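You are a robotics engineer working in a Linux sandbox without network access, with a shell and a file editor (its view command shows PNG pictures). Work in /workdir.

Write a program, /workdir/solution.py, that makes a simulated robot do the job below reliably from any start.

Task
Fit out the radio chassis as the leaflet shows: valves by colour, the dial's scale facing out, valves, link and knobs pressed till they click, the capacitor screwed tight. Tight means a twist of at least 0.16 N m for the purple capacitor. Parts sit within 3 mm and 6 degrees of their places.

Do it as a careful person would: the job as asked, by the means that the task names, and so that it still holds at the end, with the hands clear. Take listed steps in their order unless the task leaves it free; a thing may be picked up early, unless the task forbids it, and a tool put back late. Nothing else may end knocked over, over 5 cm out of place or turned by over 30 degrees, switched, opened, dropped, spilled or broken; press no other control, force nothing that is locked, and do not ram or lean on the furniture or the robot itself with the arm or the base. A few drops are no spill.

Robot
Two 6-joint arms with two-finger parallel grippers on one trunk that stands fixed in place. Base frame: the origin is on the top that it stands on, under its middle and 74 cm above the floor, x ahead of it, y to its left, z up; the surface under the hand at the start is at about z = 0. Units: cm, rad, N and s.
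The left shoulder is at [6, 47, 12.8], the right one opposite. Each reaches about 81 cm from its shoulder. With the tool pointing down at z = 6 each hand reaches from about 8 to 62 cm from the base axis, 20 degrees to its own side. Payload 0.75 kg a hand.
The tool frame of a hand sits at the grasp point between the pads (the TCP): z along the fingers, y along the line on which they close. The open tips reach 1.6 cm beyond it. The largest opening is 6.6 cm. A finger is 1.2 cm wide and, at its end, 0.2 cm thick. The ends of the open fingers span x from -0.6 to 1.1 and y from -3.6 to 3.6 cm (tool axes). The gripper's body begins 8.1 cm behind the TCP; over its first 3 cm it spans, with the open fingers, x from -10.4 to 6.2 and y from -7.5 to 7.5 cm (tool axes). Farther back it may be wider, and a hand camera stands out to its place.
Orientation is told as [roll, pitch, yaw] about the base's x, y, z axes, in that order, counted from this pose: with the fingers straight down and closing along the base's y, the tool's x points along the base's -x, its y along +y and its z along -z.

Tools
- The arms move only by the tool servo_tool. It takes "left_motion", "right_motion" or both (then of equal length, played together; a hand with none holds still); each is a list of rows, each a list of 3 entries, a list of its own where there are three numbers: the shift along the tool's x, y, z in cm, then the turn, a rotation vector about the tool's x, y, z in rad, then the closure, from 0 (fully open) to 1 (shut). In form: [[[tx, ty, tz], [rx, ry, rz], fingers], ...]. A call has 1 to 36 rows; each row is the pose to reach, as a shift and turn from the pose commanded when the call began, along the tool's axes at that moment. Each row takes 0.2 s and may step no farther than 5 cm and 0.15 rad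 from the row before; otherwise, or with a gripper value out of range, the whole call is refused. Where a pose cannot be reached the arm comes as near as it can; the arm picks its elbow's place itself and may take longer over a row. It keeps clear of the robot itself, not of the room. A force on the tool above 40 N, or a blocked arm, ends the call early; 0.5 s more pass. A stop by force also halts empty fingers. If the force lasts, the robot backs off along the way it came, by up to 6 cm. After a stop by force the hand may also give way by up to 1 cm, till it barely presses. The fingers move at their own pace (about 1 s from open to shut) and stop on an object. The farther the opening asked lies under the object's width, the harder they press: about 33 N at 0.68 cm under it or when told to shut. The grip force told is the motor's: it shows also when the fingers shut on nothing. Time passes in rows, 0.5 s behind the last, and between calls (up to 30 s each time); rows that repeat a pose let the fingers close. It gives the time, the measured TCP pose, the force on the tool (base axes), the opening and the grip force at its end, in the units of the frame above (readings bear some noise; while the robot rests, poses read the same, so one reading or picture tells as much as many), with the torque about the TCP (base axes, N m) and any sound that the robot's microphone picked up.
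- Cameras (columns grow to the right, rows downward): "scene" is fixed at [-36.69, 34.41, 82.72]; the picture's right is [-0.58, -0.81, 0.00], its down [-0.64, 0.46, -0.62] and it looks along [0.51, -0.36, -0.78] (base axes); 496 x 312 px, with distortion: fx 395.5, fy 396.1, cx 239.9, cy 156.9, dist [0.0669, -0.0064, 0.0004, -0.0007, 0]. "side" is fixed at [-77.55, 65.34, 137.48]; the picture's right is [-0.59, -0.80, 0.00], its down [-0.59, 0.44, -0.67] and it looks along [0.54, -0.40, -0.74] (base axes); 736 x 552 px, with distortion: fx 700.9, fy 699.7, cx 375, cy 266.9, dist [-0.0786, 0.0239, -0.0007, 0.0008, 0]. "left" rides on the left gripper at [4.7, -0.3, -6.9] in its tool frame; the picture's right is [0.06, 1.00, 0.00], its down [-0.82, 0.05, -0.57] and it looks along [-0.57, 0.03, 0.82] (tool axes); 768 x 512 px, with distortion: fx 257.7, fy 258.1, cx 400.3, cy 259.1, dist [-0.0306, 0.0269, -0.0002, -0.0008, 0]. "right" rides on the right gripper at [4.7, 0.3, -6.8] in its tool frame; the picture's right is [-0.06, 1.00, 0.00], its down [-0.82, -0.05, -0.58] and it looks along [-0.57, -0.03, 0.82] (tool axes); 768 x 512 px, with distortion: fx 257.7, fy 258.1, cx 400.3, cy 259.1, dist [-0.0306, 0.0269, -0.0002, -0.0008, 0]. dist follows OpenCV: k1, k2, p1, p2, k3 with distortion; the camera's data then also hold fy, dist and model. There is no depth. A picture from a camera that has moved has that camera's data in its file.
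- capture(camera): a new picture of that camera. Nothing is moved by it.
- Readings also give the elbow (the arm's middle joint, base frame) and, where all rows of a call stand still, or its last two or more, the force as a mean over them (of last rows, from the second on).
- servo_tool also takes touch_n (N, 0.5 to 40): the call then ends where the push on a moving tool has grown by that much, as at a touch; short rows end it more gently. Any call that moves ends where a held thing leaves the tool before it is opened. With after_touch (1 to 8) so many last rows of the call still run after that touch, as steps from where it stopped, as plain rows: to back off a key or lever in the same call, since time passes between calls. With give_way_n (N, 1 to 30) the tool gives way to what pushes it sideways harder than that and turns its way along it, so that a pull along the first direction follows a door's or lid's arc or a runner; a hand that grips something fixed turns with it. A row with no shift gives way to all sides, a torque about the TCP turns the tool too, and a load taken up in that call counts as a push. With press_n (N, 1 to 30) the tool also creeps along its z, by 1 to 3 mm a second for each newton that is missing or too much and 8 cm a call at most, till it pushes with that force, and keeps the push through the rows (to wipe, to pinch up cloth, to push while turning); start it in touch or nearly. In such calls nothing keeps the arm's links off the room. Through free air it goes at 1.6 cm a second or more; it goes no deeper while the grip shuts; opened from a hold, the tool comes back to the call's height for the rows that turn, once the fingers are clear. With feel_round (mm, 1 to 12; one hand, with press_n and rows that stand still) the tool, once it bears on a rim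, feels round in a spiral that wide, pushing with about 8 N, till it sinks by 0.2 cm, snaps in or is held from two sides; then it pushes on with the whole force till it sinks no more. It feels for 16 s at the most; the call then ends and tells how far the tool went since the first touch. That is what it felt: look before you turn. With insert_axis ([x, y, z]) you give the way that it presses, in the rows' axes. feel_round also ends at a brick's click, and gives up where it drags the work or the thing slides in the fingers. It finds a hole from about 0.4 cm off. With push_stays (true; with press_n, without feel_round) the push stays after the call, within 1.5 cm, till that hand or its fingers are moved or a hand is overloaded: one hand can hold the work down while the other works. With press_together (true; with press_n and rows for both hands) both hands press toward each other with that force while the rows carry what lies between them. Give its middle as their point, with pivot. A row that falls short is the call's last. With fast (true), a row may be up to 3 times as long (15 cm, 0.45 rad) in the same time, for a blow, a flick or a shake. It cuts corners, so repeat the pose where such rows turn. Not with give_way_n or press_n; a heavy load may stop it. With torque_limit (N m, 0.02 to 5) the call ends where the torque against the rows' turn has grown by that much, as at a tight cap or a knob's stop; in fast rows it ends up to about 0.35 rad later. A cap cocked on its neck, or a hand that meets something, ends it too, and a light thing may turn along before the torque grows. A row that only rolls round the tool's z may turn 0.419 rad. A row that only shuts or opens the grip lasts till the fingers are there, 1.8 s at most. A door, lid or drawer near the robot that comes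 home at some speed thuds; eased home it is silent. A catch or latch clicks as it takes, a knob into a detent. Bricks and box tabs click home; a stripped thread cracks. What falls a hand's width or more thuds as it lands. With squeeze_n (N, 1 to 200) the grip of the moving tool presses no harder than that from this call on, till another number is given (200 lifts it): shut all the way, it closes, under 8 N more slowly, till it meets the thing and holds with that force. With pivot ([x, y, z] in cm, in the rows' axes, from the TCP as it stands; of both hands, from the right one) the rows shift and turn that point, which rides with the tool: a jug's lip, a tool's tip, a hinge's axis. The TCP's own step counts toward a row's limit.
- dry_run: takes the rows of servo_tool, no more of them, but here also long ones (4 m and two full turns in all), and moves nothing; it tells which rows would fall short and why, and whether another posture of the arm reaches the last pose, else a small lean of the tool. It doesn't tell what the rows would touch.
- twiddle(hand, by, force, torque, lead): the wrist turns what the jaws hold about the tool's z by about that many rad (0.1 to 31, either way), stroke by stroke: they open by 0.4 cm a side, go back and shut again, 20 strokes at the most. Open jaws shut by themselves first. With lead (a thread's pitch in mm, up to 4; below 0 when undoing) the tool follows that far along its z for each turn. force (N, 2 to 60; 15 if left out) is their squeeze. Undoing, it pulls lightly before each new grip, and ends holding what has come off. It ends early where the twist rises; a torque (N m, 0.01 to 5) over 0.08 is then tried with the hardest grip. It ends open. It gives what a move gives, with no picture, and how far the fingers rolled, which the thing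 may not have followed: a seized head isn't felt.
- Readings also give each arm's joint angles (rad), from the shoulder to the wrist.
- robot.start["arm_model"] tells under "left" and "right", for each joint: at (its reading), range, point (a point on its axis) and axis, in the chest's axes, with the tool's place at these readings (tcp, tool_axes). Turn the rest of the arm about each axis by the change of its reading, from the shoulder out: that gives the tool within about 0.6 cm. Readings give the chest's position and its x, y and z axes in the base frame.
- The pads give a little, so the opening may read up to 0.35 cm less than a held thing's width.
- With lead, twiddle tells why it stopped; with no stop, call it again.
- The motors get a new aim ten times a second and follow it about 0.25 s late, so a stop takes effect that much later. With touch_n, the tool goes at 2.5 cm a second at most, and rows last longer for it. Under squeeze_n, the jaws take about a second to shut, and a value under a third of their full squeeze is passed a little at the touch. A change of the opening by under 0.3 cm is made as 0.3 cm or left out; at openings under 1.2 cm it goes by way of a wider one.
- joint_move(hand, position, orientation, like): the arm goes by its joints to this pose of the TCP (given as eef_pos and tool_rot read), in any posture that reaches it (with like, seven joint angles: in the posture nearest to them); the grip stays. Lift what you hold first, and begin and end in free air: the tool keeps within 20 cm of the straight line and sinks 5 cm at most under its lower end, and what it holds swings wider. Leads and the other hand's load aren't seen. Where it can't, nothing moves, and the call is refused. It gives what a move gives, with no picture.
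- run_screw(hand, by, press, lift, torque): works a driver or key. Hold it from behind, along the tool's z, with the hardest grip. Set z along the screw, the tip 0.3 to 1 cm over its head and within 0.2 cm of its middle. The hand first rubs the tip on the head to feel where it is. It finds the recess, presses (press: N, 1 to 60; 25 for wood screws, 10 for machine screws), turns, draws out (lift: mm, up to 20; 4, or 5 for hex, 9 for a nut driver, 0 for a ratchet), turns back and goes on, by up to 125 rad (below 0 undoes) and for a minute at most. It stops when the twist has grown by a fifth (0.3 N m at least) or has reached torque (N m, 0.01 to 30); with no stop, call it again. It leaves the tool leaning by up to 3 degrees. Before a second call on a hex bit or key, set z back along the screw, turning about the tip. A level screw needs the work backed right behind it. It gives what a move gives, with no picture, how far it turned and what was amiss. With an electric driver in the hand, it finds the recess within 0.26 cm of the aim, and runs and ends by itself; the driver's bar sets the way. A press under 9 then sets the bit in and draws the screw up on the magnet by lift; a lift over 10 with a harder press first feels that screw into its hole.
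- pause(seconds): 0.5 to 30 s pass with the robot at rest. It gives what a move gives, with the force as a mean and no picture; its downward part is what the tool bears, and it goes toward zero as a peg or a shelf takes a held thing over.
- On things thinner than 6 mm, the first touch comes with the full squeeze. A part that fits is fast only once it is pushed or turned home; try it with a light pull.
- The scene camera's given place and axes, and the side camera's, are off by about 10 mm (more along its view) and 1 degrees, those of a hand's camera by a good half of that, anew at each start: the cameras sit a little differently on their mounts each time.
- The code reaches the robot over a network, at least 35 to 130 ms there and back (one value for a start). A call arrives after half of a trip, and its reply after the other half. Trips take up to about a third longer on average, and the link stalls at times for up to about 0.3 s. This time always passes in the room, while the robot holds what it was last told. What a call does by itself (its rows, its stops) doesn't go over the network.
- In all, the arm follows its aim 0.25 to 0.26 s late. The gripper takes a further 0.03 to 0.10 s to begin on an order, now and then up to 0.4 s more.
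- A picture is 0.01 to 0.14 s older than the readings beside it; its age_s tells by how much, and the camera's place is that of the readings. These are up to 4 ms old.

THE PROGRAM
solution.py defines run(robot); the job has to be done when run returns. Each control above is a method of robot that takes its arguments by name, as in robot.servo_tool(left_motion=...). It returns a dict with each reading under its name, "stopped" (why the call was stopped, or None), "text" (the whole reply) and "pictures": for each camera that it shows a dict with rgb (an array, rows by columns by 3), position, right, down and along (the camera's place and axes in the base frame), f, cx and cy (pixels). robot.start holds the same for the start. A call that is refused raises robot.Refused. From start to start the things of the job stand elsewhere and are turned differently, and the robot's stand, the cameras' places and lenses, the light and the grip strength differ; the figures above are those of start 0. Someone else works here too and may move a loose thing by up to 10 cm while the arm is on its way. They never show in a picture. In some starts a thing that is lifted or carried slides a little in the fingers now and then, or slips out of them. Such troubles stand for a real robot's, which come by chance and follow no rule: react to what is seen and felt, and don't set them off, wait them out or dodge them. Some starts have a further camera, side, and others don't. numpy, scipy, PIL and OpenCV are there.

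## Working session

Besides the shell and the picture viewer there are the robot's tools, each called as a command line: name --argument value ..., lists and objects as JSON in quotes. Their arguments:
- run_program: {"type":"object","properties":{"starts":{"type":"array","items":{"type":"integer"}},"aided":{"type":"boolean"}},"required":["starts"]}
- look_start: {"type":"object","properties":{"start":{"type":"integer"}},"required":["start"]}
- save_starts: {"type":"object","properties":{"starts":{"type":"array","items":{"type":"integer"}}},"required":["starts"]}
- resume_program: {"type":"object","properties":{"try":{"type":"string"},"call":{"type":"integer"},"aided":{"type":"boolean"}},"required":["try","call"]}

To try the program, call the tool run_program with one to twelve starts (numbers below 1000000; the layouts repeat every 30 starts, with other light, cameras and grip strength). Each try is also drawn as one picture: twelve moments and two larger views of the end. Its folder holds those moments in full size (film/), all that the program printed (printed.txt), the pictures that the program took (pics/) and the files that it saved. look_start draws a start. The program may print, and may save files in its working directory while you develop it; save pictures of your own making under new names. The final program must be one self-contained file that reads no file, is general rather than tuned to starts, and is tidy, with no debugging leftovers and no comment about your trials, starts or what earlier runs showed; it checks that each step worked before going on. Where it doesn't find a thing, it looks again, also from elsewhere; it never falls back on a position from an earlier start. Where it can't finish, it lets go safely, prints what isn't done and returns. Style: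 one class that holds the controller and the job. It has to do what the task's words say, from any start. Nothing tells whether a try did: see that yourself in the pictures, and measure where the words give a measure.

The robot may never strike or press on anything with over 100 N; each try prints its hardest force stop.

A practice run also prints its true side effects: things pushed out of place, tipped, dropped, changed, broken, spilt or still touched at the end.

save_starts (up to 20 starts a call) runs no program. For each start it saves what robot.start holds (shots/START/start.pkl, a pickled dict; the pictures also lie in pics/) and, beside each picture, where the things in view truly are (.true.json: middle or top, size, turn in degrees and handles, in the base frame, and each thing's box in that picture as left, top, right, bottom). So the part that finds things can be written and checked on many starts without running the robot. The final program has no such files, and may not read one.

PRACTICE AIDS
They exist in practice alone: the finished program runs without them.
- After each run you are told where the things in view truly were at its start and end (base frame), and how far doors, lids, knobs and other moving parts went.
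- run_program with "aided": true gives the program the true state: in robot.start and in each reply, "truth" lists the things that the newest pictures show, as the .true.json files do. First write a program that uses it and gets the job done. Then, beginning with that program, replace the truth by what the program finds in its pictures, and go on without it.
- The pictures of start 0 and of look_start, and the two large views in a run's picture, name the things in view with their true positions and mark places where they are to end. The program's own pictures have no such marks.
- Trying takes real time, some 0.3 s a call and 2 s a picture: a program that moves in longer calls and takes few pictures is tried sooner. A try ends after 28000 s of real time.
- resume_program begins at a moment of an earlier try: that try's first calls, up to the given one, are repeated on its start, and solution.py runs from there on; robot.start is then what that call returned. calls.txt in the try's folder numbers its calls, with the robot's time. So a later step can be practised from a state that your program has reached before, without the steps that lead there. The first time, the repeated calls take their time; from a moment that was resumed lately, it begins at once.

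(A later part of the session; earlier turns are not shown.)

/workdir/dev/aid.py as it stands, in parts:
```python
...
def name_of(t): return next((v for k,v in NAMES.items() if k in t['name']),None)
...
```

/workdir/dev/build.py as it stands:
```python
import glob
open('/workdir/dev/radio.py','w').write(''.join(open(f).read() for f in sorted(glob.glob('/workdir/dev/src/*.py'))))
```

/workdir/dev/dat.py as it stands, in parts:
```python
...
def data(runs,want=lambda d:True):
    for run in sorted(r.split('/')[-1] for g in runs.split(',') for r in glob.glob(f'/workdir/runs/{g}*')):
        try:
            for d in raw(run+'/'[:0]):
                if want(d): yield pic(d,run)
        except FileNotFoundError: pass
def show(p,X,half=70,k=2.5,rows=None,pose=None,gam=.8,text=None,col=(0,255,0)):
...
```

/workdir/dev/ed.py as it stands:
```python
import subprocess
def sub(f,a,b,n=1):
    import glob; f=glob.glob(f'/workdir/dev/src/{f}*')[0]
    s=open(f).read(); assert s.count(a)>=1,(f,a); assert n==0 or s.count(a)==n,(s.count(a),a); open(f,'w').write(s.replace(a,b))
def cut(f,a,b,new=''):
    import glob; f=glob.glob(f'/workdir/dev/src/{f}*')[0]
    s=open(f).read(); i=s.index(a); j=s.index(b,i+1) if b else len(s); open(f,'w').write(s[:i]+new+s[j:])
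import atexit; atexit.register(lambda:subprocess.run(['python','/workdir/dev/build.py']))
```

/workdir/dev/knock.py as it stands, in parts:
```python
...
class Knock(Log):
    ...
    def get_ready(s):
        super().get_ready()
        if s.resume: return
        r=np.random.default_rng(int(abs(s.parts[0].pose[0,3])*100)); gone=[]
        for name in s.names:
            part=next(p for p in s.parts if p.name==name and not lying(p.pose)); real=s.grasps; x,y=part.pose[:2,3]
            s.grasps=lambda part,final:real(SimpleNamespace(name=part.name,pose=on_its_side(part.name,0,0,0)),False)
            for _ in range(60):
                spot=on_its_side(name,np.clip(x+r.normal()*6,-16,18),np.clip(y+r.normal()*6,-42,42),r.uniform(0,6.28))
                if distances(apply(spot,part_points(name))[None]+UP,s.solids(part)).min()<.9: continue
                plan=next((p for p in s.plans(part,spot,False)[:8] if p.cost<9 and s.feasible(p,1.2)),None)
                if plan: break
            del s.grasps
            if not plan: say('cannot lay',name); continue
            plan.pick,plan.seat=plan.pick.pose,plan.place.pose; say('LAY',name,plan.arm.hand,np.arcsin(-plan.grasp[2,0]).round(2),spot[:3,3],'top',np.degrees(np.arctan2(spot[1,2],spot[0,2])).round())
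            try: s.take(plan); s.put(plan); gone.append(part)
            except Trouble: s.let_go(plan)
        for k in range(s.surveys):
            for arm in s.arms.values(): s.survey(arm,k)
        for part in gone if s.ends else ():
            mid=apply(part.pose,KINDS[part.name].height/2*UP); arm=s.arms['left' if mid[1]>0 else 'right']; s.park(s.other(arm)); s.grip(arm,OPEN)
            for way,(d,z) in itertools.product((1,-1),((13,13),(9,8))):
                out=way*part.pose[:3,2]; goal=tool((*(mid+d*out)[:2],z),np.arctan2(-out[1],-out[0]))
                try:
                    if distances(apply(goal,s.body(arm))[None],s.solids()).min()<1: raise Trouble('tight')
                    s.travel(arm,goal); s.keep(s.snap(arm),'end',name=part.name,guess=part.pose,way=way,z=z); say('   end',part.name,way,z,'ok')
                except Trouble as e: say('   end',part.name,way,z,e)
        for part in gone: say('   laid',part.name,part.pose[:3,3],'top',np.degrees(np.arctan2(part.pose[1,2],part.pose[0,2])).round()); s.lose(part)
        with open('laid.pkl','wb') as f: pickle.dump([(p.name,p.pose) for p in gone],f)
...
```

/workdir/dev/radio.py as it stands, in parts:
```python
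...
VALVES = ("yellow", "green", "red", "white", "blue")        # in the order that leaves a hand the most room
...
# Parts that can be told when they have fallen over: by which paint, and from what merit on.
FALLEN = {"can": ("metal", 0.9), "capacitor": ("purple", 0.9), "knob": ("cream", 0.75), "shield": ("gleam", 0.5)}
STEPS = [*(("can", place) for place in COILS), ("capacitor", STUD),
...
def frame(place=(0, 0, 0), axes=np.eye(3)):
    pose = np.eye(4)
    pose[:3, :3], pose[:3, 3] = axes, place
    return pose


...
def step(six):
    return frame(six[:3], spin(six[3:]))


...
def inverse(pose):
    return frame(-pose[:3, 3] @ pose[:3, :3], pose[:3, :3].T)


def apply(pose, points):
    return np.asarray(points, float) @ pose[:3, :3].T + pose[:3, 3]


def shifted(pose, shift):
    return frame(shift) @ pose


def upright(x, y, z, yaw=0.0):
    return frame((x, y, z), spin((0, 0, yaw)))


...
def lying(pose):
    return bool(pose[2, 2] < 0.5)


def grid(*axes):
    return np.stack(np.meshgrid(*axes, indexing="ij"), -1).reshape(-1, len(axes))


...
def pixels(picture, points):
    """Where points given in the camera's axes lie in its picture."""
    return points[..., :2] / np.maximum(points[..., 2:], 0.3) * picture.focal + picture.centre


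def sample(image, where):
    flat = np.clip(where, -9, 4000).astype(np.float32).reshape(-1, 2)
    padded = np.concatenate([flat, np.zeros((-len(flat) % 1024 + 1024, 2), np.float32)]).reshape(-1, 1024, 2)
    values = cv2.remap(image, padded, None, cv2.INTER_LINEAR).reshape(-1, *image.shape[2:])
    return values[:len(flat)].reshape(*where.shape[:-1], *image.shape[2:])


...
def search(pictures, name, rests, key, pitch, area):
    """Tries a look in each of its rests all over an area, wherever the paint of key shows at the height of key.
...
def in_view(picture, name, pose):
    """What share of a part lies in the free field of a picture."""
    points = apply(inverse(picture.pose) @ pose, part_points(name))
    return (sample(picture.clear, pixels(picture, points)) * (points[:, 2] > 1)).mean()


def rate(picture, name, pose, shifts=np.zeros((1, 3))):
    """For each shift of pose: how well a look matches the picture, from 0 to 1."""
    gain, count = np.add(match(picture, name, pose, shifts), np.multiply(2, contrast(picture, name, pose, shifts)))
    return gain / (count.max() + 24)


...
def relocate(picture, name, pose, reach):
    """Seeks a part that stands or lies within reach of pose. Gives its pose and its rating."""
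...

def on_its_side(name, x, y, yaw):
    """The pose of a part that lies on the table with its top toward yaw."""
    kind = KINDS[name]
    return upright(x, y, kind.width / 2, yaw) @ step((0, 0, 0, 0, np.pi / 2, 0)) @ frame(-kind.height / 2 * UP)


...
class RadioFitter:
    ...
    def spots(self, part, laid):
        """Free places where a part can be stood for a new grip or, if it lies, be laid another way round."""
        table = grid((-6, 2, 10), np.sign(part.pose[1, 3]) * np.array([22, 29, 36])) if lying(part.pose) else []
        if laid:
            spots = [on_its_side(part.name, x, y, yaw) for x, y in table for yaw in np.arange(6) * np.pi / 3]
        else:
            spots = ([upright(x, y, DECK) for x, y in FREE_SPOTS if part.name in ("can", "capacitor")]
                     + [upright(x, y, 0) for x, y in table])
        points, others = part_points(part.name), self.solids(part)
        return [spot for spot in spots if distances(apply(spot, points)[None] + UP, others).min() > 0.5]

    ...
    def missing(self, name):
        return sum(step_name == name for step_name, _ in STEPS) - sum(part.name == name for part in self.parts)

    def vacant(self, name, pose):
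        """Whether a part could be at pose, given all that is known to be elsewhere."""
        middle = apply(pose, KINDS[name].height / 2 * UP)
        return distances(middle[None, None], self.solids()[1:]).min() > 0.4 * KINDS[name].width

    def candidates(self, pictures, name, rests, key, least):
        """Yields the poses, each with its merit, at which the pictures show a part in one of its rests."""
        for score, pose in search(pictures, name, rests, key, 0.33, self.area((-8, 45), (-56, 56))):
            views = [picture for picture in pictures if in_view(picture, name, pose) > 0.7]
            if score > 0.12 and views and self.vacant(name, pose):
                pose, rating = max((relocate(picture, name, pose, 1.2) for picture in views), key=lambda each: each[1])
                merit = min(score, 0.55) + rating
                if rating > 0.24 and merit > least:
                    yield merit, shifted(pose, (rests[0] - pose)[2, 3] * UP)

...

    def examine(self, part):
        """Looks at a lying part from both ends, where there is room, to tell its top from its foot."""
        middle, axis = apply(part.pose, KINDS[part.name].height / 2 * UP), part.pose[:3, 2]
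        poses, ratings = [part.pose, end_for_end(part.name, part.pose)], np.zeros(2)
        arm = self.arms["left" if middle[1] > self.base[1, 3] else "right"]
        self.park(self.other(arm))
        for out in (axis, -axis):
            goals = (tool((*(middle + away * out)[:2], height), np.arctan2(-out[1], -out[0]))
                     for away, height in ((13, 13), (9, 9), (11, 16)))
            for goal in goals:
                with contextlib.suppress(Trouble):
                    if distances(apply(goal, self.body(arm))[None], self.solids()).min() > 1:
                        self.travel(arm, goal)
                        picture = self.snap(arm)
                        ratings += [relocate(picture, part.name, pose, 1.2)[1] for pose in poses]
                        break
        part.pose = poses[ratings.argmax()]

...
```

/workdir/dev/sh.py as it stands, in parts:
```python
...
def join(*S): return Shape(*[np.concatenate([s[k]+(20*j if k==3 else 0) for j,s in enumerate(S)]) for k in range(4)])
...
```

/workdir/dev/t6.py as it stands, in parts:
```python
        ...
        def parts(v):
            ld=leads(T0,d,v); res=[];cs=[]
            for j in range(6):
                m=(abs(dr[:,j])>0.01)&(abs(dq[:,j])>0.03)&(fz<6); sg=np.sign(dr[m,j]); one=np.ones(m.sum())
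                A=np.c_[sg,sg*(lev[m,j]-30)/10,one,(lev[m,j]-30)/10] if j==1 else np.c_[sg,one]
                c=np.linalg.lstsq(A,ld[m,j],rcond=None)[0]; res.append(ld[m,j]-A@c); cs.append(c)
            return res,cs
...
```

run_program --starts '[0,1,2,3,5,7,9,12]' --aided true

```text
start 0: the program ran to its end; ended at 355 s after 190 calls; force stops 0; side effects: none; picture: runs/030_start0/film.png
truly, at the start (base frame, cm): copper valve shield middle [3.0, 23.7, 3.3], turned -117.0 degrees; square coil can middle [31.8, -20.0, 2.9], turned -96.0 degrees; square coil can middle [24.5, -24.5, 2.9], turned -68.0 degrees; tuning dial plate middle [16.6, -32.8, 3.4], turned -101.0 degrees; red radio valve middle [22.4, 27.7, 4.8], turned -94.0 degrees; yellow radio valve middle [29.0, 33.4, 5.4], turned -94.0 degrees; green radio valve middle [22.9, 33.8, 4.5], turned -94.0 degrees; blue radio valve middle [28.2, 21.1, 5.2], turned -94.0 degrees; white radio valve middle [28.6, 27.2, 5.8], turned -94.0 degrees; voltage link middle [22.0, 21.5, 2.5], turned -94.0 degrees; purple capacitor middle [34.2, -30.1, 3.0], turned -115.0 degrees; radio knob middle [8.7, -22.3, 1.0], turned -96.0 degrees; radio knob middle [16.9, -20.2, 1.0], turned -98.0 degrees; radio knob middle [5.0, -30.0, 1.0], turned -110.0 degrees; radio chassis middle [19.0, 0.0, 4.6], turned -90.0 degrees; radio leaflet middle [49.4, 0.7, 13.3], turned -77.0 degrees
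truly, at the end (base frame, cm): copper valve shield middle [3.0, 23.7, 3.3], turned -117.0 degrees; square coil can middle [31.8, -20.0, 2.9], turned -96.0 degrees; square coil can middle [24.5, -24.5, 2.9], turned -68.0 degrees; tuning dial plate middle [16.6, -32.8, 3.4], turned -101.0 degrees; red radio valve middle [22.0, 27.8, 4.8], turned -93.0 degrees; yellow radio valve middle [14.4, 12.2, 5.8], turned -19.0 degrees; green radio valve middle [15.0, -3.5, 5.7], turned -18.0 degrees; blue radio valve middle [19.9, -9.4, 5.7], turned 101.0 degrees; white radio valve middle [20.2, 9.4, 5.8], turned -90.0 degrees; voltage link middle [21.5, 21.7, 2.5], turned -93.0 degrees; purple capacitor middle [34.2, -30.1, 3.0], turned -115.0 degrees; radio knob middle [8.7, -22.3, 1.0], turned -96.0 degrees; radio knob middle [16.9, -20.2, 1.0], turned -98.0 degrees; radio knob middle [5.0, -30.0, 1.0], turned -110.0 degrees; dial block middle [16.6, -32.8, 1.0], turned -101.0 degrees; valve block middle [24.9, 27.8, 1.0], turned -93.0 degrees
The chassis is fitted out.

start 1: the program ran to its end; ended at 370 s after 219 calls; force stops 0; side effects: none; picture: runs/030_start1/film.png
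truly, at the start (base frame, cm): copper valve shield middle [9.2, 20.4, 3.3], turned -109.0 degrees; square coil can middle [27.2, -22.3, 2.9], turned -89.0 degrees; square coil can middle [26.9, -29.5, 2.9], turned -66.0 degrees; tuning dial plate middle [17.9, -30.7, 3.4], turned -99.0 degrees; red radio valve middle [18.8, 36.2, 4.8], turned -108.0 degrees; yellow radio valve middle [26.6, 40.2, 5.4], turned -108.0 degrees; green radio valve middle [20.7, 42.1, 4.5], turned -108.0 degrees; blue radio valve middle [22.8, 28.4, 5.2], turned -108.0 degrees; white radio valve middle [24.7, 34.3, 5.8], turned -108.0 degrees; voltage link middle [16.9, 30.3, 2.5], turned -108.0 degrees; purple capacitor middle [34.1, -35.6, 3.0], turned -63.0 degrees; radio knob middle [9.0, -20.9, 1.0], turned -86.0 degrees; radio knob middle [10.5, -26.6, 1.0], turned -128.0 degrees; radio knob middle [1.1, -33.6, 1.0], turned -63.0 degrees; radio leaflet middle [45.2, -8.5, 13.3], turned -85.0 degrees; radio chassis middle [19.0, 0.0, 4.6], turned -90.0 degrees
truly, at the end (base frame, cm): copper valve shield middle [9.0, 20.2, 3.3], turned -109.0 degrees; square coil can middle [27.2, -22.3, 2.9], turned -89.0 degrees; square coil can middle [26.9, -29.5, 2.9], turned -66.0 degrees; tuning dial plate middle [17.9, -30.7, 3.4], turned -99.0 degrees; red radio valve middle [19.4, 12.4, 9.3], turned -158.0 degrees; yellow radio valve middle [68.2, 35.1, 1.1], turned 177.0 degrees; green radio valve middle [20.0, 0.8, 9.3], turned -14.0 degrees; blue radio valve middle [12.3, 21.0, 1.4], turned 27.0 degrees; white radio valve middle [30.6, -0.7, 4.0], turned -82.0 degrees; voltage link middle [16.9, 30.3, 2.5], turned -108.0 degrees; purple capacitor middle [34.1, -35.6, 3.0], turned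 -63.0 degrees; radio knob middle [9.0, -20.9, 1.0], turned -86.0 degrees; radio knob middle [10.5, -26.6, 1.0], turned -128.0 degrees; radio knob middle [1.1, -33.6, 1.0], turned -63.0 degrees; valve block middle [21.7, 35.2, 1.0], turned -108.0 degrees; dial block middle [17.9, -30.7, 1.0], turned -99.0 degrees
The chassis is fitted out.

start 2: the program ran to its end; ended at 344 s after 181 calls; force stops 0; side effects: none; picture: runs/030_start2/film.png
truly, at the start (base frame, cm): copper valve shield middle [10.2, 20.5, 3.3], turned -109.0 degrees; square coil can middle [29.6, -20.3, 2.9], turned -70.0 degrees; square coil can middle [25.7, -28.1, 2.9], turned -83.0 degrees; tuning dial plate middle [19.1, -27.0, 3.4], turned -90.0 degrees; red radio valve middle [21.4, 33.3, 4.8], turned -98.0 degrees; yellow radio valve middle [28.5, 38.5, 5.4], turned -98.0 degrees; green radio valve middle [22.4, 39.4, 4.5], turned -98.0 degrees; blue radio valve middle [26.7, 26.2, 5.2], turned -98.0 degrees; white radio valve middle [27.6, 32.4, 5.8], turned -98.0 degrees; voltage link middle [20.5, 27.2, 2.5], turned -98.0 degrees; purple capacitor middle [24.1, -37.5, 3.0], turned -94.0 degrees; radio knob middle [2.2, -23.8, 1.0], turned -113.0 degrees; radio knob middle [11.2, -30.0, 1.0], turned -55.0 degrees; radio knob middle [11.7, -23.9, 1.0], turned -94.0 degrees; radio leaflet middle [48.9, -5.8, 13.3], turned -104.0 degrees; radio chassis middle [19.0, 0.0, 4.6], turned -90.0 degrees
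truly, at the end (base frame, cm): copper valve shield middle [10.2, 20.5, 3.3], turned -109.0 degrees; square coil can middle [29.7, -20.2, 2.9], turned -69.0 degrees; square coil can middle [25.7, -28.1, 2.9], turned -83.0 degrees; tuning dial plate middle [19.1, -27.0, 3.4], turned -90.0 degrees; red radio valve middle [17.6, 22.5, 1.4], turned 49.0 degrees; yellow radio valve middle [23.1, 4.9, 5.8], turned 17.0 degrees; green radio valve middle [16.5, 3.6, 5.8], turned -154.0 degrees; blue radio valve middle [24.4, 19.5, 3.3], turned 119.0 degrees; white radio valve middle [25.1, -19.8, 1.6], turned -138.0 degrees; voltage link middle [20.5, 27.2, 2.5], turned -98.0 degrees; purple capacitor middle [24.1, -37.5, 3.0], turned -94.0 degrees; radio knob middle [2.2, -23.8, 1.0], turned -113.0 degrees; radio knob middle [11.2, -30.0, 1.0], turned -55.0 degrees; radio knob middle [11.7, -23.9, 1.0], turned -94.0 degrees; valve block middle [24.5, 32.9, 1.0], turned -98.0 degrees; dial block middle [19.1, -27.0, 1.0], turned -90.0 degrees
The chassis is fitted out.

start 3: the program ran to its end; ended at 319 s after 179 calls; force stops 0; side effects: none; picture: runs/030_start3/film.png
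truly, at the start (base frame, cm): copper valve shield middle [4.9, 31.6, 3.3], turned -80.0 degrees; square coil can middle [27.4, -10.4, 2.9], turned -67.0 degrees; square coil can middle [26.1, -18.3, 2.9], turned -101.0 degrees; tuning dial plate middle [16.1, -22.6, 3.4], turned -103.0 degrees; red radio valve middle [25.0, 44.7, 4.8], turned -111.0 degrees; yellow radio valve middle [33.0, 48.3, 5.4], turned -111.0 degrees; green radio valve middle [27.2, 50.5, 4.5], turned -111.0 degrees; blue radio valve middle [28.5, 36.7, 5.2], turned -111.0 degrees; white radio valve middle [30.7, 42.5, 5.8], turned -111.0 degrees; voltage link middle [22.7, 39.0, 2.5], turned -111.0 degrees; purple capacitor middle [37.4, -26.7, 3.0], turned -61.0 degrees; radio knob middle [7.6, -14.4, 1.0], turned -102.0 degrees; radio knob middle [15.9, -11.1, 1.0], turned -80.0 degrees; radio knob middle [8.8, -27.7, 1.0], turned -104.0 degrees; radio leaflet middle [45.8, 0.1, 13.3], turned -79.0 degrees; radio chassis middle [19.0, 10.0, 4.6], turned -90.0 degrees
truly, at the end (base frame, cm): copper valve shield middle [4.9, 31.6, 3.3], turned -80.0 degrees; square coil can middle [27.4, -10.4, 2.9], turned -67.0 degrees; square coil can middle [26.1, -18.3, 2.9], turned -101.0 degrees; tuning dial plate middle [16.1, -22.6, 3.4], turned -103.0 degrees; red radio valve middle [25.0, 44.8, 4.8], turned -115.0 degrees; yellow radio valve middle [39.3, 44.1, 1.6], turned -108.0 degrees; green radio valve middle [17.8, 40.8, 1.4], turned 1.0 degrees; blue radio valve middle [28.7, 36.6, 5.2], turned -116.0 degrees; white radio valve middle [21.9, 32.5, 1.6], turned -73.0 degrees; voltage link middle [22.6, 38.9, 2.5], turned -110.0 degrees; purple capacitor middle [37.4, -26.7, 3.0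], turned -61.0 degrees; radio knob middle [7.6, -14.4, 1.0], turned -102.0 degrees; radio knob middle [15.9, -11.1, 1.0], turned -80.0 degrees; radio knob middle [8.8, -27.7, 1.0], turned -104.0 degrees; valve block middle [27.8, 43.6, 1.0], turned -111.0 degrees; dial block middle [16.1, -22.6, 1.0], turned -103.0 degrees
The chassis is fitted out.

start 5: the program ran to its end; ended at 360 s after 185 calls; force stops 0; side effects: chassis yellow on the floor; picture: runs/030_start5/film.png
truly, at the start (base frame, cm): copper valve shield middle [7.1, 22.5, 3.3], turned -93.0 degrees; square coil can middle [26.8, -22.9, 2.9], turned -115.0 degrees; square coil can middle [24.0, -36.0, 2.9], turned -82.0 degrees; tuning dial plate middle [17.9, -30.0, 3.4], turned -88.0 degrees; red radio valve middle [24.6, 36.4, 4.8], turned -124.0 degrees; yellow radio valve middle [33.2, 38.1, 5.4], turned -124.0 degrees; green radio valve middle [28.1, 41.6, 4.5], turned -124.0 degrees; blue radio valve middle [26.3, 27.8, 5.2], turned -124.0 degrees; white radio valve middle [29.8, 32.9, 5.8], turned -124.0 degrees; voltage link middle [21.2, 31.3, 2.5], turned -124.0 degrees; purple capacitor middle [35.4, -39.0, 3.0], turned -74.0 degrees; radio knob middle [7.0, -23.4, 1.0], turned -72.0 degrees; radio knob middle [2.3, -17.3, 1.0], turned -106.0 degrees; radio knob middle [7.4, -30.6, 1.0], turned -78.0 degrees; valve block middle [27.2, 34.7, 1.0], turned -124.0 degrees; radio loudspeaker middle [53.0, 48.0, 3.4], turned -75.0 degrees
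truly, at the end (base frame, cm): copper valve shield middle [7.1, 22.5, 3.3], turned -93.0 degrees; square coil can middle [26.8, -22.9, 2.9], turned -115.0 degrees; square coil can middle [24.0, -36.0, 2.9], turned -82.0 degrees; tuning dial plate middle [17.9, -30.0, 3.4], turned -88.0 degrees; red radio valve middle [24.6, 36.6, 4.8], turned -127.0 degrees; yellow radio valve middle [36.0, 15.4, -72.4], turned 5.0 degrees; green radio valve middle [18.5, -0.9, 9.3], turned 149.0 degrees; blue radio valve middle [23.3, 13.4, 8.6], turned -146.0 degrees; white radio valve middle [22.3, -7.9, 6.2], turned -13.0 degrees; voltage link middle [21.2, 31.3, 2.5], turned -124.0 degrees; purple capacitor middle [35.4, -39.0, 3.0], turned -74.0 degrees; radio knob middle [7.0, -23.4, 1.0], turned -72.0 degrees; radio knob middle [2.3, -17.3, 1.0], turned -106.0 degrees; radio knob middle [7.4, -30.6, 1.0], turned -78.0 degrees; valve block middle [27.2, 34.7, 1.0], turned -124.0 degrees; dial block middle [17.9, -30.0, 1.0], turned -88.0 degrees
The chassis is fitted out.

start 7: the program ran to its end; ended at 341 s after 177 calls; force stops 0; side effects: chassis green on the floor; picture: runs/030_start7/film.png
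truly, at the start (base frame, cm): copper valve shield middle [11.1, 20.7, 3.3], turned -104.0 degrees; square coil can middle [33.0, -14.4, 2.9], turned -88.0 degrees; square coil can middle [26.2, -33.2, 2.9], turned -122.0 degrees; tuning dial plate middle [17.7, -28.3, 3.4], turned -99.0 degrees; red radio valve middle [18.2, 30.8, 4.8], turned -87.0 degrees; yellow radio valve middle [24.1, 37.3, 5.4], turned -87.0 degrees; green radio valve middle [17.9, 36.9, 4.5], turned -87.0 degrees; blue radio valve middle [24.7, 24.9, 5.2], turned -87.0 degrees; white radio valve middle [24.4, 31.1, 5.8], turned -87.0 degrees; voltage link middle [18.5, 24.6, 2.5], turned -87.0 degrees; purple capacitor middle [36.8, -28.2, 3.0], turned -86.0 degrees; radio knob middle [-1.0, -14.9, 1.0], turned -61.0 degrees; radio knob middle [5.2, -20.4, 1.0], turned -117.0 degrees; radio knob middle [9.7, -32.7, 1.0], turned -104.0 degrees; radio chassis middle [19.0, 0.0, 4.6], turned -90.0 degrees; radio leaflet middle [46.7, 6.5, 13.3], turned -88.0 degrees
truly, at the end (base frame, cm): copper valve shield middle [11.1, 20.7, 3.3], turned -104.0 degrees; square coil can middle [33.0, -14.4, 2.9], turned -88.0 degrees; square coil can middle [26.2, -33.2, 2.9], turned -122.0 degrees; tuning dial plate middle [17.7, -28.3, 3.4], turned -99.0 degrees; red radio valve middle [26.9, 18.8, 1.5], turned 126.0 degrees; yellow radio valve middle [24.0, 37.1, 5.4], turned -94.0 degrees; green radio valve middle [-29.4, 28.1, -72.5], turned 97.0 degrees; blue radio valve middle [19.3, -6.1, 9.7], turned 97.0 degrees; white radio valve middle [24.4, 31.1, 5.8], turned -87.0 degrees; voltage link middle [18.3, 25.2, 2.5], turned -86.0 degrees; purple capacitor middle [36.8, -28.2, 3.0], turned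 -86.0 degrees; radio knob middle [-1.0, -14.9, 1.0], turned -61.0 degrees; radio knob middle [5.2, -20.4, 1.0], turned -117.0 degrees; radio knob middle [9.7, -32.7, 1.0], turned -104.0 degrees; valve block middle [21.3, 30.9, 1.0], turned -87.0 degrees; dial block middle [17.7, -28.3, 1.0], turned -99.0 degrees
The chassis is fitted out.

start 9: the program ran to its end; ended at 357 s after 183 calls; force stops 0; side effects: none; picture: runs/030_start9/film.png
truly, at the start (base frame, cm): copper valve shield middle [4.8, 22.4, 3.3], turned -106.0 degrees; square coil can middle [30.3, -22.3, 2.9], turned -114.0 degrees; square coil can middle [27.8, -35.2, 2.9], turned -88.0 degrees; tuning dial plate middle [19.5, -28.2, 3.4], turned -109.0 degrees; red radio valve middle [17.8, 30.0, 4.8], turned -91.0 degrees; yellow radio valve middle [24.1, 36.1, 5.4], turned -91.0 degrees; green radio valve middle [17.9, 36.2, 4.5], turned -91.0 degrees; blue radio valve middle [23.9, 23.7, 5.2], turned -91.0 degrees; white radio valve middle [24.0, 29.9, 5.8], turned -91.0 degrees; voltage link middle [17.7, 23.8, 2.5], turned -91.0 degrees; purple capacitor middle [35.3, -37.9, 3.0], turned -127.0 degrees; radio knob middle [5.2, -17.8, 1.0], turned -115.0 degrees; radio knob middle [6.6, -26.1, 1.0], turned -61.0 degrees; radio knob middle [20.3, -40.3, 1.0], turned -67.0 degrees; radio leaflet middle [42.0, 7.6, 13.3], turned -84.0 degrees; radio chassis middle [19.0, 0.0, 4.6], turned -90.0 degrees
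truly, at the end (base frame, cm): copper valve shield middle [4.8, 22.4, 3.3], turned -106.0 degrees; square coil can middle [30.3, -22.3, 2.9], turned -114.0 degrees; square coil can middle [27.8, -35.2, 2.9], turned -88.0 degrees; tuning dial plate middle [19.5, -28.2, 3.4], turned -109.0 degrees; red radio valve middle [14.1, 28.9, 3.0], turned -84.0 degrees; yellow radio valve middle [14.6, 1.6, 5.8], turned 177.0 degrees; green radio valve middle [15.7, -4.9, 5.7], turned -29.0 degrees; blue radio valve middle [24.1, 4.7, 7.4], turned -105.0 degrees; white radio valve middle [23.6, 0.6, 5.8], turned 139.0 degrees; voltage link middle [17.7, 23.8, 2.5], turned -91.0 degrees; purple capacitor middle [35.3, -37.9, 3.0], turned -127.0 degrees; radio knob middle [5.2, -17.8, 1.0], turned -115.0 degrees; radio knob middle [6.6, -26.1, 1.0], turned -61.0 degrees; radio knob middle [20.3, -40.3, 1.0], turned -67.0 degrees; valve block middle [20.9, 29.9, 1.0], turned -91.0 degrees; dial block middle [19.5, -28.2, 1.0], turned -109.0 degrees
The chassis is fitted out.

start 12: the program ran to its end; ended at 340 s after 183 calls; force stops 0; side effects: none; picture: runs/030_start12/film.png
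truly, at the start (base frame, cm): copper valve shield middle [13.0, 27.0, 3.3], turned -97.0 degrees; square coil can middle [25.1, -23.4, 2.9], turned -79.0 degrees; square coil can middle [25.1, -31.0, 2.9], turned -86.0 degrees; tuning dial plate middle [14.5, -25.0, 3.4], turned -86.0 degrees; red radio valve middle [24.5, 34.7, 4.8], turned -102.0 degrees; yellow radio valve middle [31.9, 39.5, 5.4], turned -102.0 degrees; green radio valve middle [25.8, 40.8, 4.5], turned -102.0 degrees; blue radio valve middle [29.4, 27.4, 5.2], turned -102.0 degrees; white radio valve middle [30.6, 33.5, 5.8], turned -102.0 degrees; voltage link middle [23.3, 28.6, 2.5], turned -102.0 degrees; purple capacitor middle [25.4, -42.4, 3.0], turned -111.0 degrees; radio knob middle [-0.8, -22.1, 1.0], turned -125.0 degrees; radio knob middle [-0.1, -30.2, 1.0], turned -85.0 degrees; radio knob middle [20.3, -37.2, 1.0], turned -87.0 degrees; radio chassis middle [19.0, 0.0, 4.6], turned -90.0 degrees; radio leaflet middle [44.8, -9.7, 13.3], turned -83.0 degrees
truly, at the end (base frame, cm): copper valve shield middle [12.8, 26.9, 3.3], turned -98.0 degrees; square coil can middle [25.1, -23.4, 2.9], turned -79.0 degrees; square coil can middle [25.1, -31.0, 2.9], turned -86.0 degrees; tuning dial plate middle [14.5, -25.0, 3.4], turned -86.0 degrees; red radio valve middle [15.0, 31.6, 1.5], turned -147.0 degrees; yellow radio valve middle [23.2, 32.4, 3.6], turned 153.0 degrees; green radio valve middle [23.8, 1.7, 5.6], turned 151.0 degrees; blue radio valve middle [30.3, 33.5, 3.5], turned 167.0 degrees; white radio valve middle [25.7, -2.1, 5.8], turned -72.0 degrees; voltage link middle [13.6, 23.4, 1.3], turned -47.0 degrees; purple capacitor middle [25.4, -42.4, 3.0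], turned -111.0 degrees; radio knob middle [-0.8, -22.1, 1.0], turned -125.0 degrees; radio knob middle [-0.1, -30.2, 1.0], turned -85.0 degrees; radio knob middle [20.3, -37.2, 1.0], turned -87.0 degrees; valve block middle [27.6, 34.1, 1.0], turned -102.0 degrees; dial block middle [14.5, -25.0, 1.0], turned -86.0 degrees
The chassis is fitted out.
```

```bash
cd /workdir/dev && cat > fv.py <<'E'
from dat import *
def load(run):
    P=[p for p in data(run+'/'[:0],lambda d:d['tag']=='survey') if p.run==run][8:]
    T={}
    for p in P:
        for t in p.truth:
            if name_of(t) in VALVES: T[name_of(t)]=t
    return P,T
RUNS=sorted(r.split('/')[-1] for r in glob.glob('/workdir/runs/030_*'))
if __name__=='__main__':
    O=[]
    for run in RUNS:
        P,T=load(run)
        for n,t in T.items():
            c=np.array(t['centre'])-(19,P[0].y0,0)
            if t['tilt']<6 or c[2]<0: print(run,n,'upright' if c[2]>0 else 'floor',c,t['tilt']); continue
            def q(p):
                at=apply(inverse(p.pose),c+grid((-3,3),(-3,3),[0])); return (sample(p.clear,pixels(p,at))*(at[:,2]>1)).mean()-np.linalg.norm(at.mean(0))/100
            p=max(P,key=q); d=np.linalg.norm(apply(inverse(p.pose),c)); h=int(7.5*258/d)
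            o=show(p,c,h,100/h,text=f"{run[9:]} {n} z{c[2]:.1f} t{t['tilt']}"); O.append(cv2.resize(o,(200,200)))
    O+=[O[0]*0]*(-len(O)%7); cv2.imwrite('/tmp/v.png',np.vstack([np.hstack(O[i:i+7]) for i in range(0,len(O),7)]))
E
OMP_NUM_THREADS=1 python fv.py
```

```text
030_start0 red upright [ 3.  27.8  4.8] 0
030_start1 red upright [ 0.4 12.4  9.3] 1
030_start1 green upright [1.  0.8 9.3] 0
030_start3 red upright [ 6.  34.8  4.8] 0
030_start3 blue upright [ 9.7 26.6  5.2] 0
030_start5 red upright [ 5.6 36.6  4.8] 0
030_start5 yellow floor [ 17.   15.4 -72.4] 88
030_start5 green upright [-0.5 -0.9  9.3] 0
030_start5 blue upright [ 4.3 13.4  8.6] 0
030_start7 yellow upright [ 5.  37.1  5.4] 0
030_start7 green floor [-48.4  28.1 -72.5] 92
030_start7 blue upright [ 0.3 -6.1  9.7] 2
030_start7 white upright [ 5.4 31.1  5.8] 0
```

View /tmp/v.png

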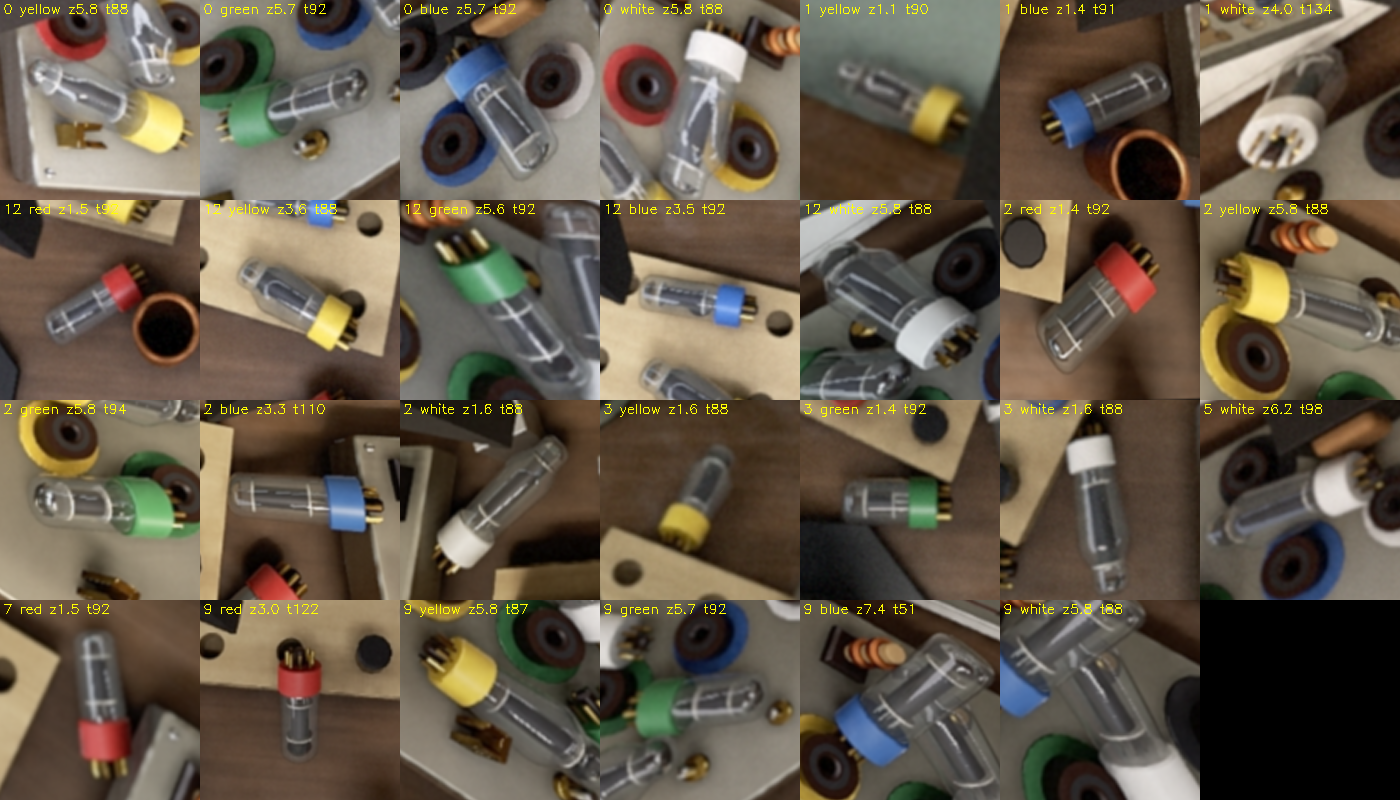

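```bash
cd /workdir/dev && cp -r src /tmp/src_029 && cat > /tmp/e4.py <<'E'
import sys; sys.path.insert(0,'/workdir/dev')
from ed import *
sub('4solid','''def on_its_side(name, x, y, yaw):
    """The pose of a part that lies on the table with its top toward yaw."""
    kind = KINDS[name]
    return upright(x, y, kind.width / 2, yaw) @ step((0, 0, 0, 0, np.pi / 2, 0)) @ frame(-kind.height / 2 * UP)
''','''def on_its_side(name, x, y, z, yaw):
    """The pose of a part that lies on a top with its head toward yaw and its paint about x and y."""
    kind = KINDS[name]
    laid = upright(x, y, z + kind.width / 2, yaw) @ step((0, 0, 0, 0, np.pi / 2, 0))
    return laid @ frame(-min(kind.height / 2, 2.2) * UP)
''')
sub('6plan','on_its_side(part.name, x, y, yaw)','on_its_side(part.name, x, y, 0, yaw)')
sub('1head','''FALLEN = {"can": ("metal", 0.9), "capacitor": ("purple", 0.9), "knob": ("cream", 0.75), "shield": ("gleam", 0.5)}''',
'''FALLEN = {"can": ("metal", 0.9), "capacitor": ("purple", 0.9), "knob": ("cream", 0.75), "shield": ("gleam", 0.5),
          **{name: (name, 0.5) for name in VALVES}}''')
cut('8find','    def candidates','    def examine','''    def candidates(self, pictures, name, rests, key, area, least):
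        """Yields the poses, each with its merit, at which the pictures show a part in one of its rests."""
        for score, pose in search(pictures, name, rests, key, 0.33, area):
            views = [picture for picture in pictures if in_view(picture, name, pose) > 0.7]
            if score > 0.12 and views and self.vacant(name, pose):
                pose, rating = max((relocate(picture, name, pose, 1.2) for picture in views), key=lambda each: each[1])
                merit = min(score, 0.55) + rating
                if rating > 0.24 and merit > least:
                    yield merit, shifted(pose, (rests[0] - pose)[2, 3] * UP)

    def tops(self):
        """What a part may have fallen on, each as its height and its area."""
        yield 0, self.area((-8, 45), (-56, 56))
        yield DECK, [(-10, 10), (-17, 17)]
        if "valve block" in self.fixtures:
            yield 2, self.fixtures["valve block"].pose[:2, 3:] + (-11, 11)

    def seek(self, pictures, name, fallen):
        """Adds the missing parts of a kind that the pictures show; with fallen, also those that are off their stands."""
        paint, height, foot = SIGNS[name]
        yaws = {"can": np.arange(6) * np.pi / 12, "dial": np.arange(96) * np.pi / 48}.get(name, [0])

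        def standing(z, area, least):
            rests = [upright(0, 0, z, yaw) for yaw in yaws]
            return self.candidates(pictures, name, rests, (paint, z + height - foot), area, least)

        found = list(standing(foot, next(self.tops())[1], 0.5))
        for z, area in self.tops() if fallen and name in FALLEN else ():
            side_paint, least = FALLEN[name]
            rests = [on_its_side(name, 0, 0, z, yaw) for yaw in np.arange(48) * np.pi / 24]
            found += self.candidates(pictures, name, rests, (side_paint, z + 0.9 * KINDS[name].width), area, least)
            found += standing(z, area, least) if z != foot else ()
        for _, pose in sorted(found, key=lambda each: -each[0]):
            if self.missing(name) and self.vacant(name, pose):
                self.parts.append(SimpleNamespace(name=name, pose=pose, fitted=False))
                if lying(pose) and name not in ("shield", *VALVES):
                    self.examine(self.parts[-1])

''')
E
python /tmp/e4.py; sed -i 's/on_its_side(part.name,0,0,0)/on_its_side(part.name,0,0,0,0)/; s/np.clip(y+r.normal()\*6,-42,42),r.uniform/np.clip(y+r.normal()*6,-42,42),0,r.uniform/' knock.py
cat > fv2.py <<'E'
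from fv import *
from multiprocessing import Pool
import time
cv2.setNumThreads(1)
def make(p,drop):
    s=F(); s.base=p.base; s.fixtures={k:Solid(*f) for k,f in p.fixtures.items()}
    s.parts=[SimpleNamespace(name=n,pose=q,fitted=f) for n,q,f in p.parts if n!=drop]; s.arms={}; s.examine=lambda part:None
    return s
def one(a):
    run,names=a; P,T=load(run); out=[]
    for name in names:
        t=T.get(name); c=np.array(t['centre'])-(19,P[0].y0,0) if t else np.zeros(3); line=f"{run[4:]} {name} {c} t{t and t['tilt']}:"
        for k in (0,1):
            ps=[p for p in P[8*k:8*k+8] if p.hand==('left' if c[1]>-3 else 'right')]; s=make(ps[0],name); L=[]; real=s.candidates; t0=time.process_time()
            def spy(*a):
                r=list(real(*a[:-1],0.3)); L.extend(r); return r
            s.candidates=spy; s.seek(ps,name,True); L.sort(key=lambda e:-e[0])
            line+=' | '+' '.join(f"{m:.2f}{'L' if lying(q) else 'U'}{np.linalg.norm(apply(q,KINDS[name].height/2*UP)-c):.1f}" for m,q in L[:3])+f' ({time.process_time()-t0:.0f}s)'
        out.append(line)
    return out
if __name__=='__main__':
    with Pool(2) as pool:
        for o in pool.imap(one,[(r,eval(sys.argv[1])) for r in RUNS]): print('\n'.join(o))
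E
OMP_NUM_THREADS=1 timeout 570 python fv2.py VALVES
```

```text
(no output)
```

```bash
cd /workdir/dev && cat > /tmp/t3.py <<'E'
import sys; sys.path.insert(0,'/workdir/dev')
from fv2 import *
import cProfile,pstats
t=time.time(); P,T=load('030_start0'); print(len(P),time.time()-t)
pr=cProfile.Profile(); pr.enable(); print(one(('030_start0',['green']))); pr.disable(); pstats.Stats(pr).sort_stats('cumtime').print_stats(14)
E
OMP_NUM_THREADS=1 timeout 500 python -u /tmp/t3.py | cut -c1-170
```

```text
24 1.498516321182251
['start0 green [-4.  -3.5  5.7] t92: |  (2s) |  (3s)']
         1087433 function calls (1086630 primitive calls) in 6.029 seconds

   Ordered by: cumulative time
   List reduced from 307 to 14 due to restriction <14>

   ncalls  tottime  percall  cumtime  percall filename:lineno(function)
        1    0.000    0.000    6.030    6.030 /workdir/dev/fv2.py:9(one)
        2    0.000    0.000    4.605    2.302 /workdir/dev/radio.py:1158(seek)
       14    0.000    0.000    4.596    0.328 /workdir/dev/fv2.py:15(spy)
       14    0.001    0.000    4.596    0.328 /workdir/dev/radio.py:1141(candidates)
      126    0.144    0.001    3.690    0.029 /workdir/dev/radio.py:380(search)
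     3424    0.272    0.000    3.352    0.001 /workdir/dev/radio.py:359(match)
     6904    0.125    0.000    2.066    0.000 /workdir/dev/radio.py:343(unlike)
    39398    1.563    0.000    1.563    0.000 {method 'reduce' of 'numpy.ufunc' objects}
        1    0.000    0.000    1.424    1.424 /workdir/dev/fv.py:2(load)
       33    0.000    0.000    1.423    0.043 /workdir/dev/dat.py:15(data)
       32    0.002    0.000    1.412    0.044 /workdir/dev/dat.py:12(pic)
       32    0.283    0.009    1.192    0.037 /workdir/dev/radio.py:201(develop)
    13704    1.031    0.000    1.031    0.000 /workdir/dev/radio.py:219(pixels)
     3496    0.228    0.000    0.893    0.000 /workdir/dev/radio.py:350(probes)
```

```bash
cd /workdir/dev && (OMP_NUM_THREADS=1 timeout 560 python -u fv2.py '("red","yellow","green","blue")')
```

```text
start0 red [ 3.  27.8  4.8] t0: | 0.75U0.9 0.72U0.2 0.64U1.4 (4s) |  (2s)
start0 yellow [-4.6 12.2  5.8] t88: |  (3s) |  (5s)
start0 green [-4.  -3.5  5.7] t92: |  (2s) |  (3s)
start0 blue [ 0.9 -9.4  5.7] t92: |  (2s) |  (3s)
start1 red [ 0.4 12.4  9.3] t1: |  (3s) | 0.81U1.4 0.37U2.1 (3s)
start1 yellow [49.2 35.1  1.1] t90: |  (5s) |  (5s)
start1 green [1.  0.8 9.3] t0: |  (2s) |  (1s)
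start1 blue [-6.7 21.   1.4] t91: | 0.40L0.2 (2s) | 0.52L2.1 (3s)
start12 red [-4.  31.6  1.5] t92: | 0.68L0.2 0.53L2.2 (5s) | 0.65L0.3 0.57L2.2 (4s)
start12 yellow [ 4.2 32.4  3.6] t88: | 0.56L0.2 (6s) |  (7s)
start12 green [4.8 1.7 5.6] t92: |  (3s) |  (3s)
start12 blue [11.3 33.5  3.5] t92: |  (4s) |  (3s)
start2 red [-1.4 22.5  1.4] t92: | 0.73L0.1 0.58L2.4 (5s) | 0.72L0.1 0.42L0.2 (6s)
start2 yellow [4.1 4.9 5.8] t88: |  (5s) |  (5s)
start2 green [-2.5  3.6  5.8] t94: | 0.60L0.5 (2s) | 0.71L0.2 (2s)
start2 blue [ 5.4 19.5  3.3] t110: |  (2s) | 0.63L2.7 0.42L2.2 (2s)
start3 red [ 6.  34.8  4.8] t0: | 0.80U0.2 0.79U0.9 0.72U1.2 (3s) | 0.88U1.0 0.87U0.2 0.82U1.4 (4s)
start3 yellow [20.3 34.1  1.6] t88: |  (7s) | 0.60L0.2 (8s)
start3 green [-1.2 30.8  1.4] t92: |  (4s) |  (5s)
start3 blue [ 9.7 26.6  5.2] t0: | 1.02U1.0 0.97U0.2 0.88U1.2 (4s) | 0.91U0.9 0.86U0.1 0.83U1.3 (4s)
start5 red [ 5.6 36.6  4.8] t0: | 0.71U0.2 0.69U1.0 0.65U1.2 (4s) | 0.93U0.1 0.91U1.3 0.90U0.9 (5s)
start5 yellow [ 17.   15.4 -72.4] t88: |  (3s) |  (3s)
start5 green [-0.5 -0.9  9.3] t0: | 0.51U2.2 (3s) |  (2s)
start5 blue [ 4.3 13.4  8.6] t0: | 0.74U0.3 (3s) | 0.96U0.2 (4s)
start7 red [ 7.9 18.8  1.5] t92: | 0.58L0.1 (4s) |  (3s)
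start7 yellow [ 5.  37.1  5.4] t0: | 0.51U0.8 0.45U0.1 0.44U1.2 (4s) | 0.82U0.9 0.80U0.1 0.66U1.3 (5s)
start7 green [-48.4  28.1 -72.5] t92: |  (1s) |  (1s)
start7 blue [ 0.3 -6.1  9.7] t2: |  (3s) | 0.83U1.5 (4s)
start9 red [-4.9 28.9  3. ] t122: | 0.56L0.6 (4s) | 0.44U3.5 (4s)
start9 yellow [-4.4  1.6  5.8] t87: |  (5s) |  (5s)
start9 green [-3.3 -4.9  5.7] t92: |  (2s) |  (2s)
start9 blue [5.1 4.7 7.4] t51: |  (2s) |  (3s)
```

```bash
cd /workdir/dev && cat > fv3.py <<'E'
"""true poses of fallen valves, and their colours"""
from fv import *
from multiprocessing import Pool
cv2.setNumThreads(1)
def posed(name,c,tilt,yaw): return upright(*c,yaw)@step((0,0,0,0,np.radians(tilt),0))@frame(-(KINDS[name].height/2-.08)*UP)
def one(run):
    P,T=load(run); out=[]
    for name,t in T.items():
        c=np.array(t['centre'])-(19,P[0].y0,0)
        if t['tilt']<6 or c[2]<0 or c[0]>40: continue
        V=[p for p in P if in_view(p,name,posed(name,c,t['tilt'],0))>.6]; V.sort(key=lambda p:np.linalg.norm(p.pose[:3,3]-c)); V=V[:6]
        sh=grid(*[np.arange(-.4,.41,.1)]*2,[0]); ys=np.arange(120)*np.pi/60
        R=np.array([[rate(p,name,posed(name,c,t['tilt'],y),sh).max() for p in V] for y in ys]); y=ys[R.mean(1).argmax()]; q=posed(name,c,t['tilt'],y)
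        cols=[]
        for p in V:
            pp,r=relocate(p,name,q,.45); eye=apply(inverse(pp),p.pose[:3,3]); e=eye*(1,1,0); e/=np.linalg.norm(e); h=KINDS[name].height
            pts=[1.47*e+2.15*UP,.64*e+(2.6+h)/2*UP]
            cols.append([*sample(p.logs,pixels(p,apply(inverse(p.pose)@pp,pts))).ravel(),r,np.linalg.norm(p.pose[:3,3]-c)])
        out.append((run,name,q,np.array(cols),t['tilt']))
    return out
if __name__=='__main__':
    with Pool(2) as pool: R=sum(pool.map(one,RUNS),[])
    pickle.dump(R,open('/tmp/fv3.pkl','wb'))
    for run,name,q,cols,t in sorted(R,key=lambda r:r[1]): print(run[4:],name,t,q[2,3].round(1),np.median(cols[:,:6],0),'r',cols[:,6],'d',cols[:,7].round(0))
E
OMP_NUM_THREADS=1 timeout 560 python -u fv3.py
```

```text
start0 blue 92 5.9 [-0.66  0.06  0.87 -0.35 -0.03  0.27] r [0.31 0.21 0.37 0.15 0.33 0.25] d [30. 31. 31. 33. 33. 43.]
start1 blue 91 1.5 [-0.52  0.25  1.06 -0.64 -0.42 -0.13] r [0.26 0.23 0.32 0.29 0.31 0.21] d [28. 29. 30. 31. 32. 32.]
start12 blue 92 3.7 [ 0.04  0.7   1.4  -0.14  0.16  0.52] r [0.28 0.28 0.3  0.31 0.23 0.28] d [27. 28. 31. 31. 31. 33.]
start2 blue 110 4.8 [-0.23  0.5   1.25 -0.32 -0.07  0.22] r [0.31 0.32 0.34 0.29 0.28 0.25] d [28. 30. 31. 31. 34. 34.]
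start9 blue 51 4.7 [-0.14  0.51  1.17 -0.17  0.13  0.44] r [0.31 0.29 0.27 0.26 0.28 0.27] d [32. 34. 34. 37. 38. 40.]
start0 green 92 5.8 [-0.03  0.77  0.72 -0.27  0.05  0.38] r [0.19 0.21 0.21 0.19 0.26 0.12] d [32. 32. 33. 35. 38. 38.]
start12 green 92 5.7 [0.28 0.95 0.96 0.06 0.37 0.68] r [0.12 0.2  0.17 0.14 0.15 0.22] d [35. 36. 37. 37. 38. 38.]
start2 green 94 6.1 [-0.24  0.64  0.38 -0.4  -0.17  0.11] r [0.26 0.28 0.3  0.32 0.19] d [33. 33. 34. 37. 37.]
start3 green 92 1.5 [-0.17  0.68  0.52 -0.31 -0.04  0.29] r [0.31 0.26 0.22 0.11 0.18 0.18] d [28. 30. 31. 32. 33. 34.]
start9 green 92 5.8 [-0.32  0.59  0.38 -0.28  0.02  0.31] r [0.23 0.23 0.23 0.12 0.3  0.03] d [33. 33. 33. 38. 38. 40.]
start12 red 92 1.6 [ 0.75 -0.17  0.08 -0.36 -0.07  0.3 ] r [0.31 0.22 0.39 0.29 0.21 0.35] d [28. 28. 29. 30. 31. 32.]
start2 red 92 1.5 [ 0.71 -0.18 -0.01 -0.4  -0.17  0.09] r [0.29 0.23 0.35 0.25 0.38 0.31] d [29. 29. 30. 32. 32. 32.]
start7 red 92 1.6 [ 0.77  0.15  0.42 -0.21  0.09  0.43] r [0.29 0.24 0.27 0.19 0.19 0.23] d [30. 32. 33. 33. 33. 36.]
start9 red 122 5.1 [ 0.74  0.12  0.35 -0.11  0.13  0.4 ] r [0.3  0.28 0.26 0.2  0.22 0.3 ] d [27. 29. 30. 30. 31. 31.]
start0 white 88 5.6 [ 0.72  0.99  1.24 -0.16  0.12  0.41] r [0.3  0.15 0.29 0.19 0.36] d [32. 33. 34. 35. 35.]
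start1 white 134 7.4 [ 0.76  1.01  1.19 -0.65 -0.34 -0.1 ] r [0.22 0.19 0.22 0.2  0.22 0.29] d [37. 38. 38. 40. 41. 41.]
start12 white 88 5.6 [ 0.86  1.17  1.41 -0.05  0.29  0.6 ] r [0.17 0.19 0.23 0.18 0.13 0.21] d [34. 35. 37. 37. 38. 40.]
start2 white 88 1.4 [ 0.81  1.09  1.38 -0.26 -0.02  0.24] r [0.43 0.33 0.4  0.43 0.37 0.36] d [30. 32. 32. 33. 33. 34.]
start3 white 88 1.4 [ 0.98  1.23  1.5  -0.35 -0.07  0.25] r [0.32 0.3  0.26 0.4  0.33 0.44] d [28. 29. 30. 30. 31. 31.]
start5 white 98 6.9 [ 0.84  1.15  1.42 -0.38 -0.04  0.26] r [0.2  0.18 0.16 0.15 0.22 0.15] d [31. 31. 32. 35. 43. 44.]
start9 white 88 5.6 [0.87 1.15 1.41 0.01 0.33 0.6 ] r [0.16 0.18 0.23 0.24 0.22 0.1 ] d [36. 37. 37. 38. 38. 39.]
start0 yellow 88 5.6 [ 0.74  0.95  0.52 -0.03  0.24  0.52] r [0.29 0.22 0.32 0.19 0.25 0.11] d [30. 31. 31. 32. 35. 40.]
start12 yellow 88 3.4 [ 1.    1.21  0.76 -0.22  0.09  0.44] r [0.33 0.34 0.31 0.24 0.3  0.31] d [25. 27. 28. 29. 29. 29.]
start2 yellow 88 5.6 [ 0.8   1.    0.57 -0.27 -0.06  0.18] r [0.16 0.16 0.22 0.2  0.21 0.19] d [33. 34. 35. 37. 39. 40.]
start3 yellow 88 1.4 [ 0.86  0.97  0.23 -0.62 -0.31 -0.02] r [0.22 0.29 0.23 0.27 0.22] d [35. 36. 37. 45. 51.]
start9 yellow 87 5.6 [ 0.82  1.02  0.55 -0.29 -0.    0.3 ] r [0.19 0.18 0.17 0.18 0.14 0.08] d [34. 35. 35. 36. 38. 38.]
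```

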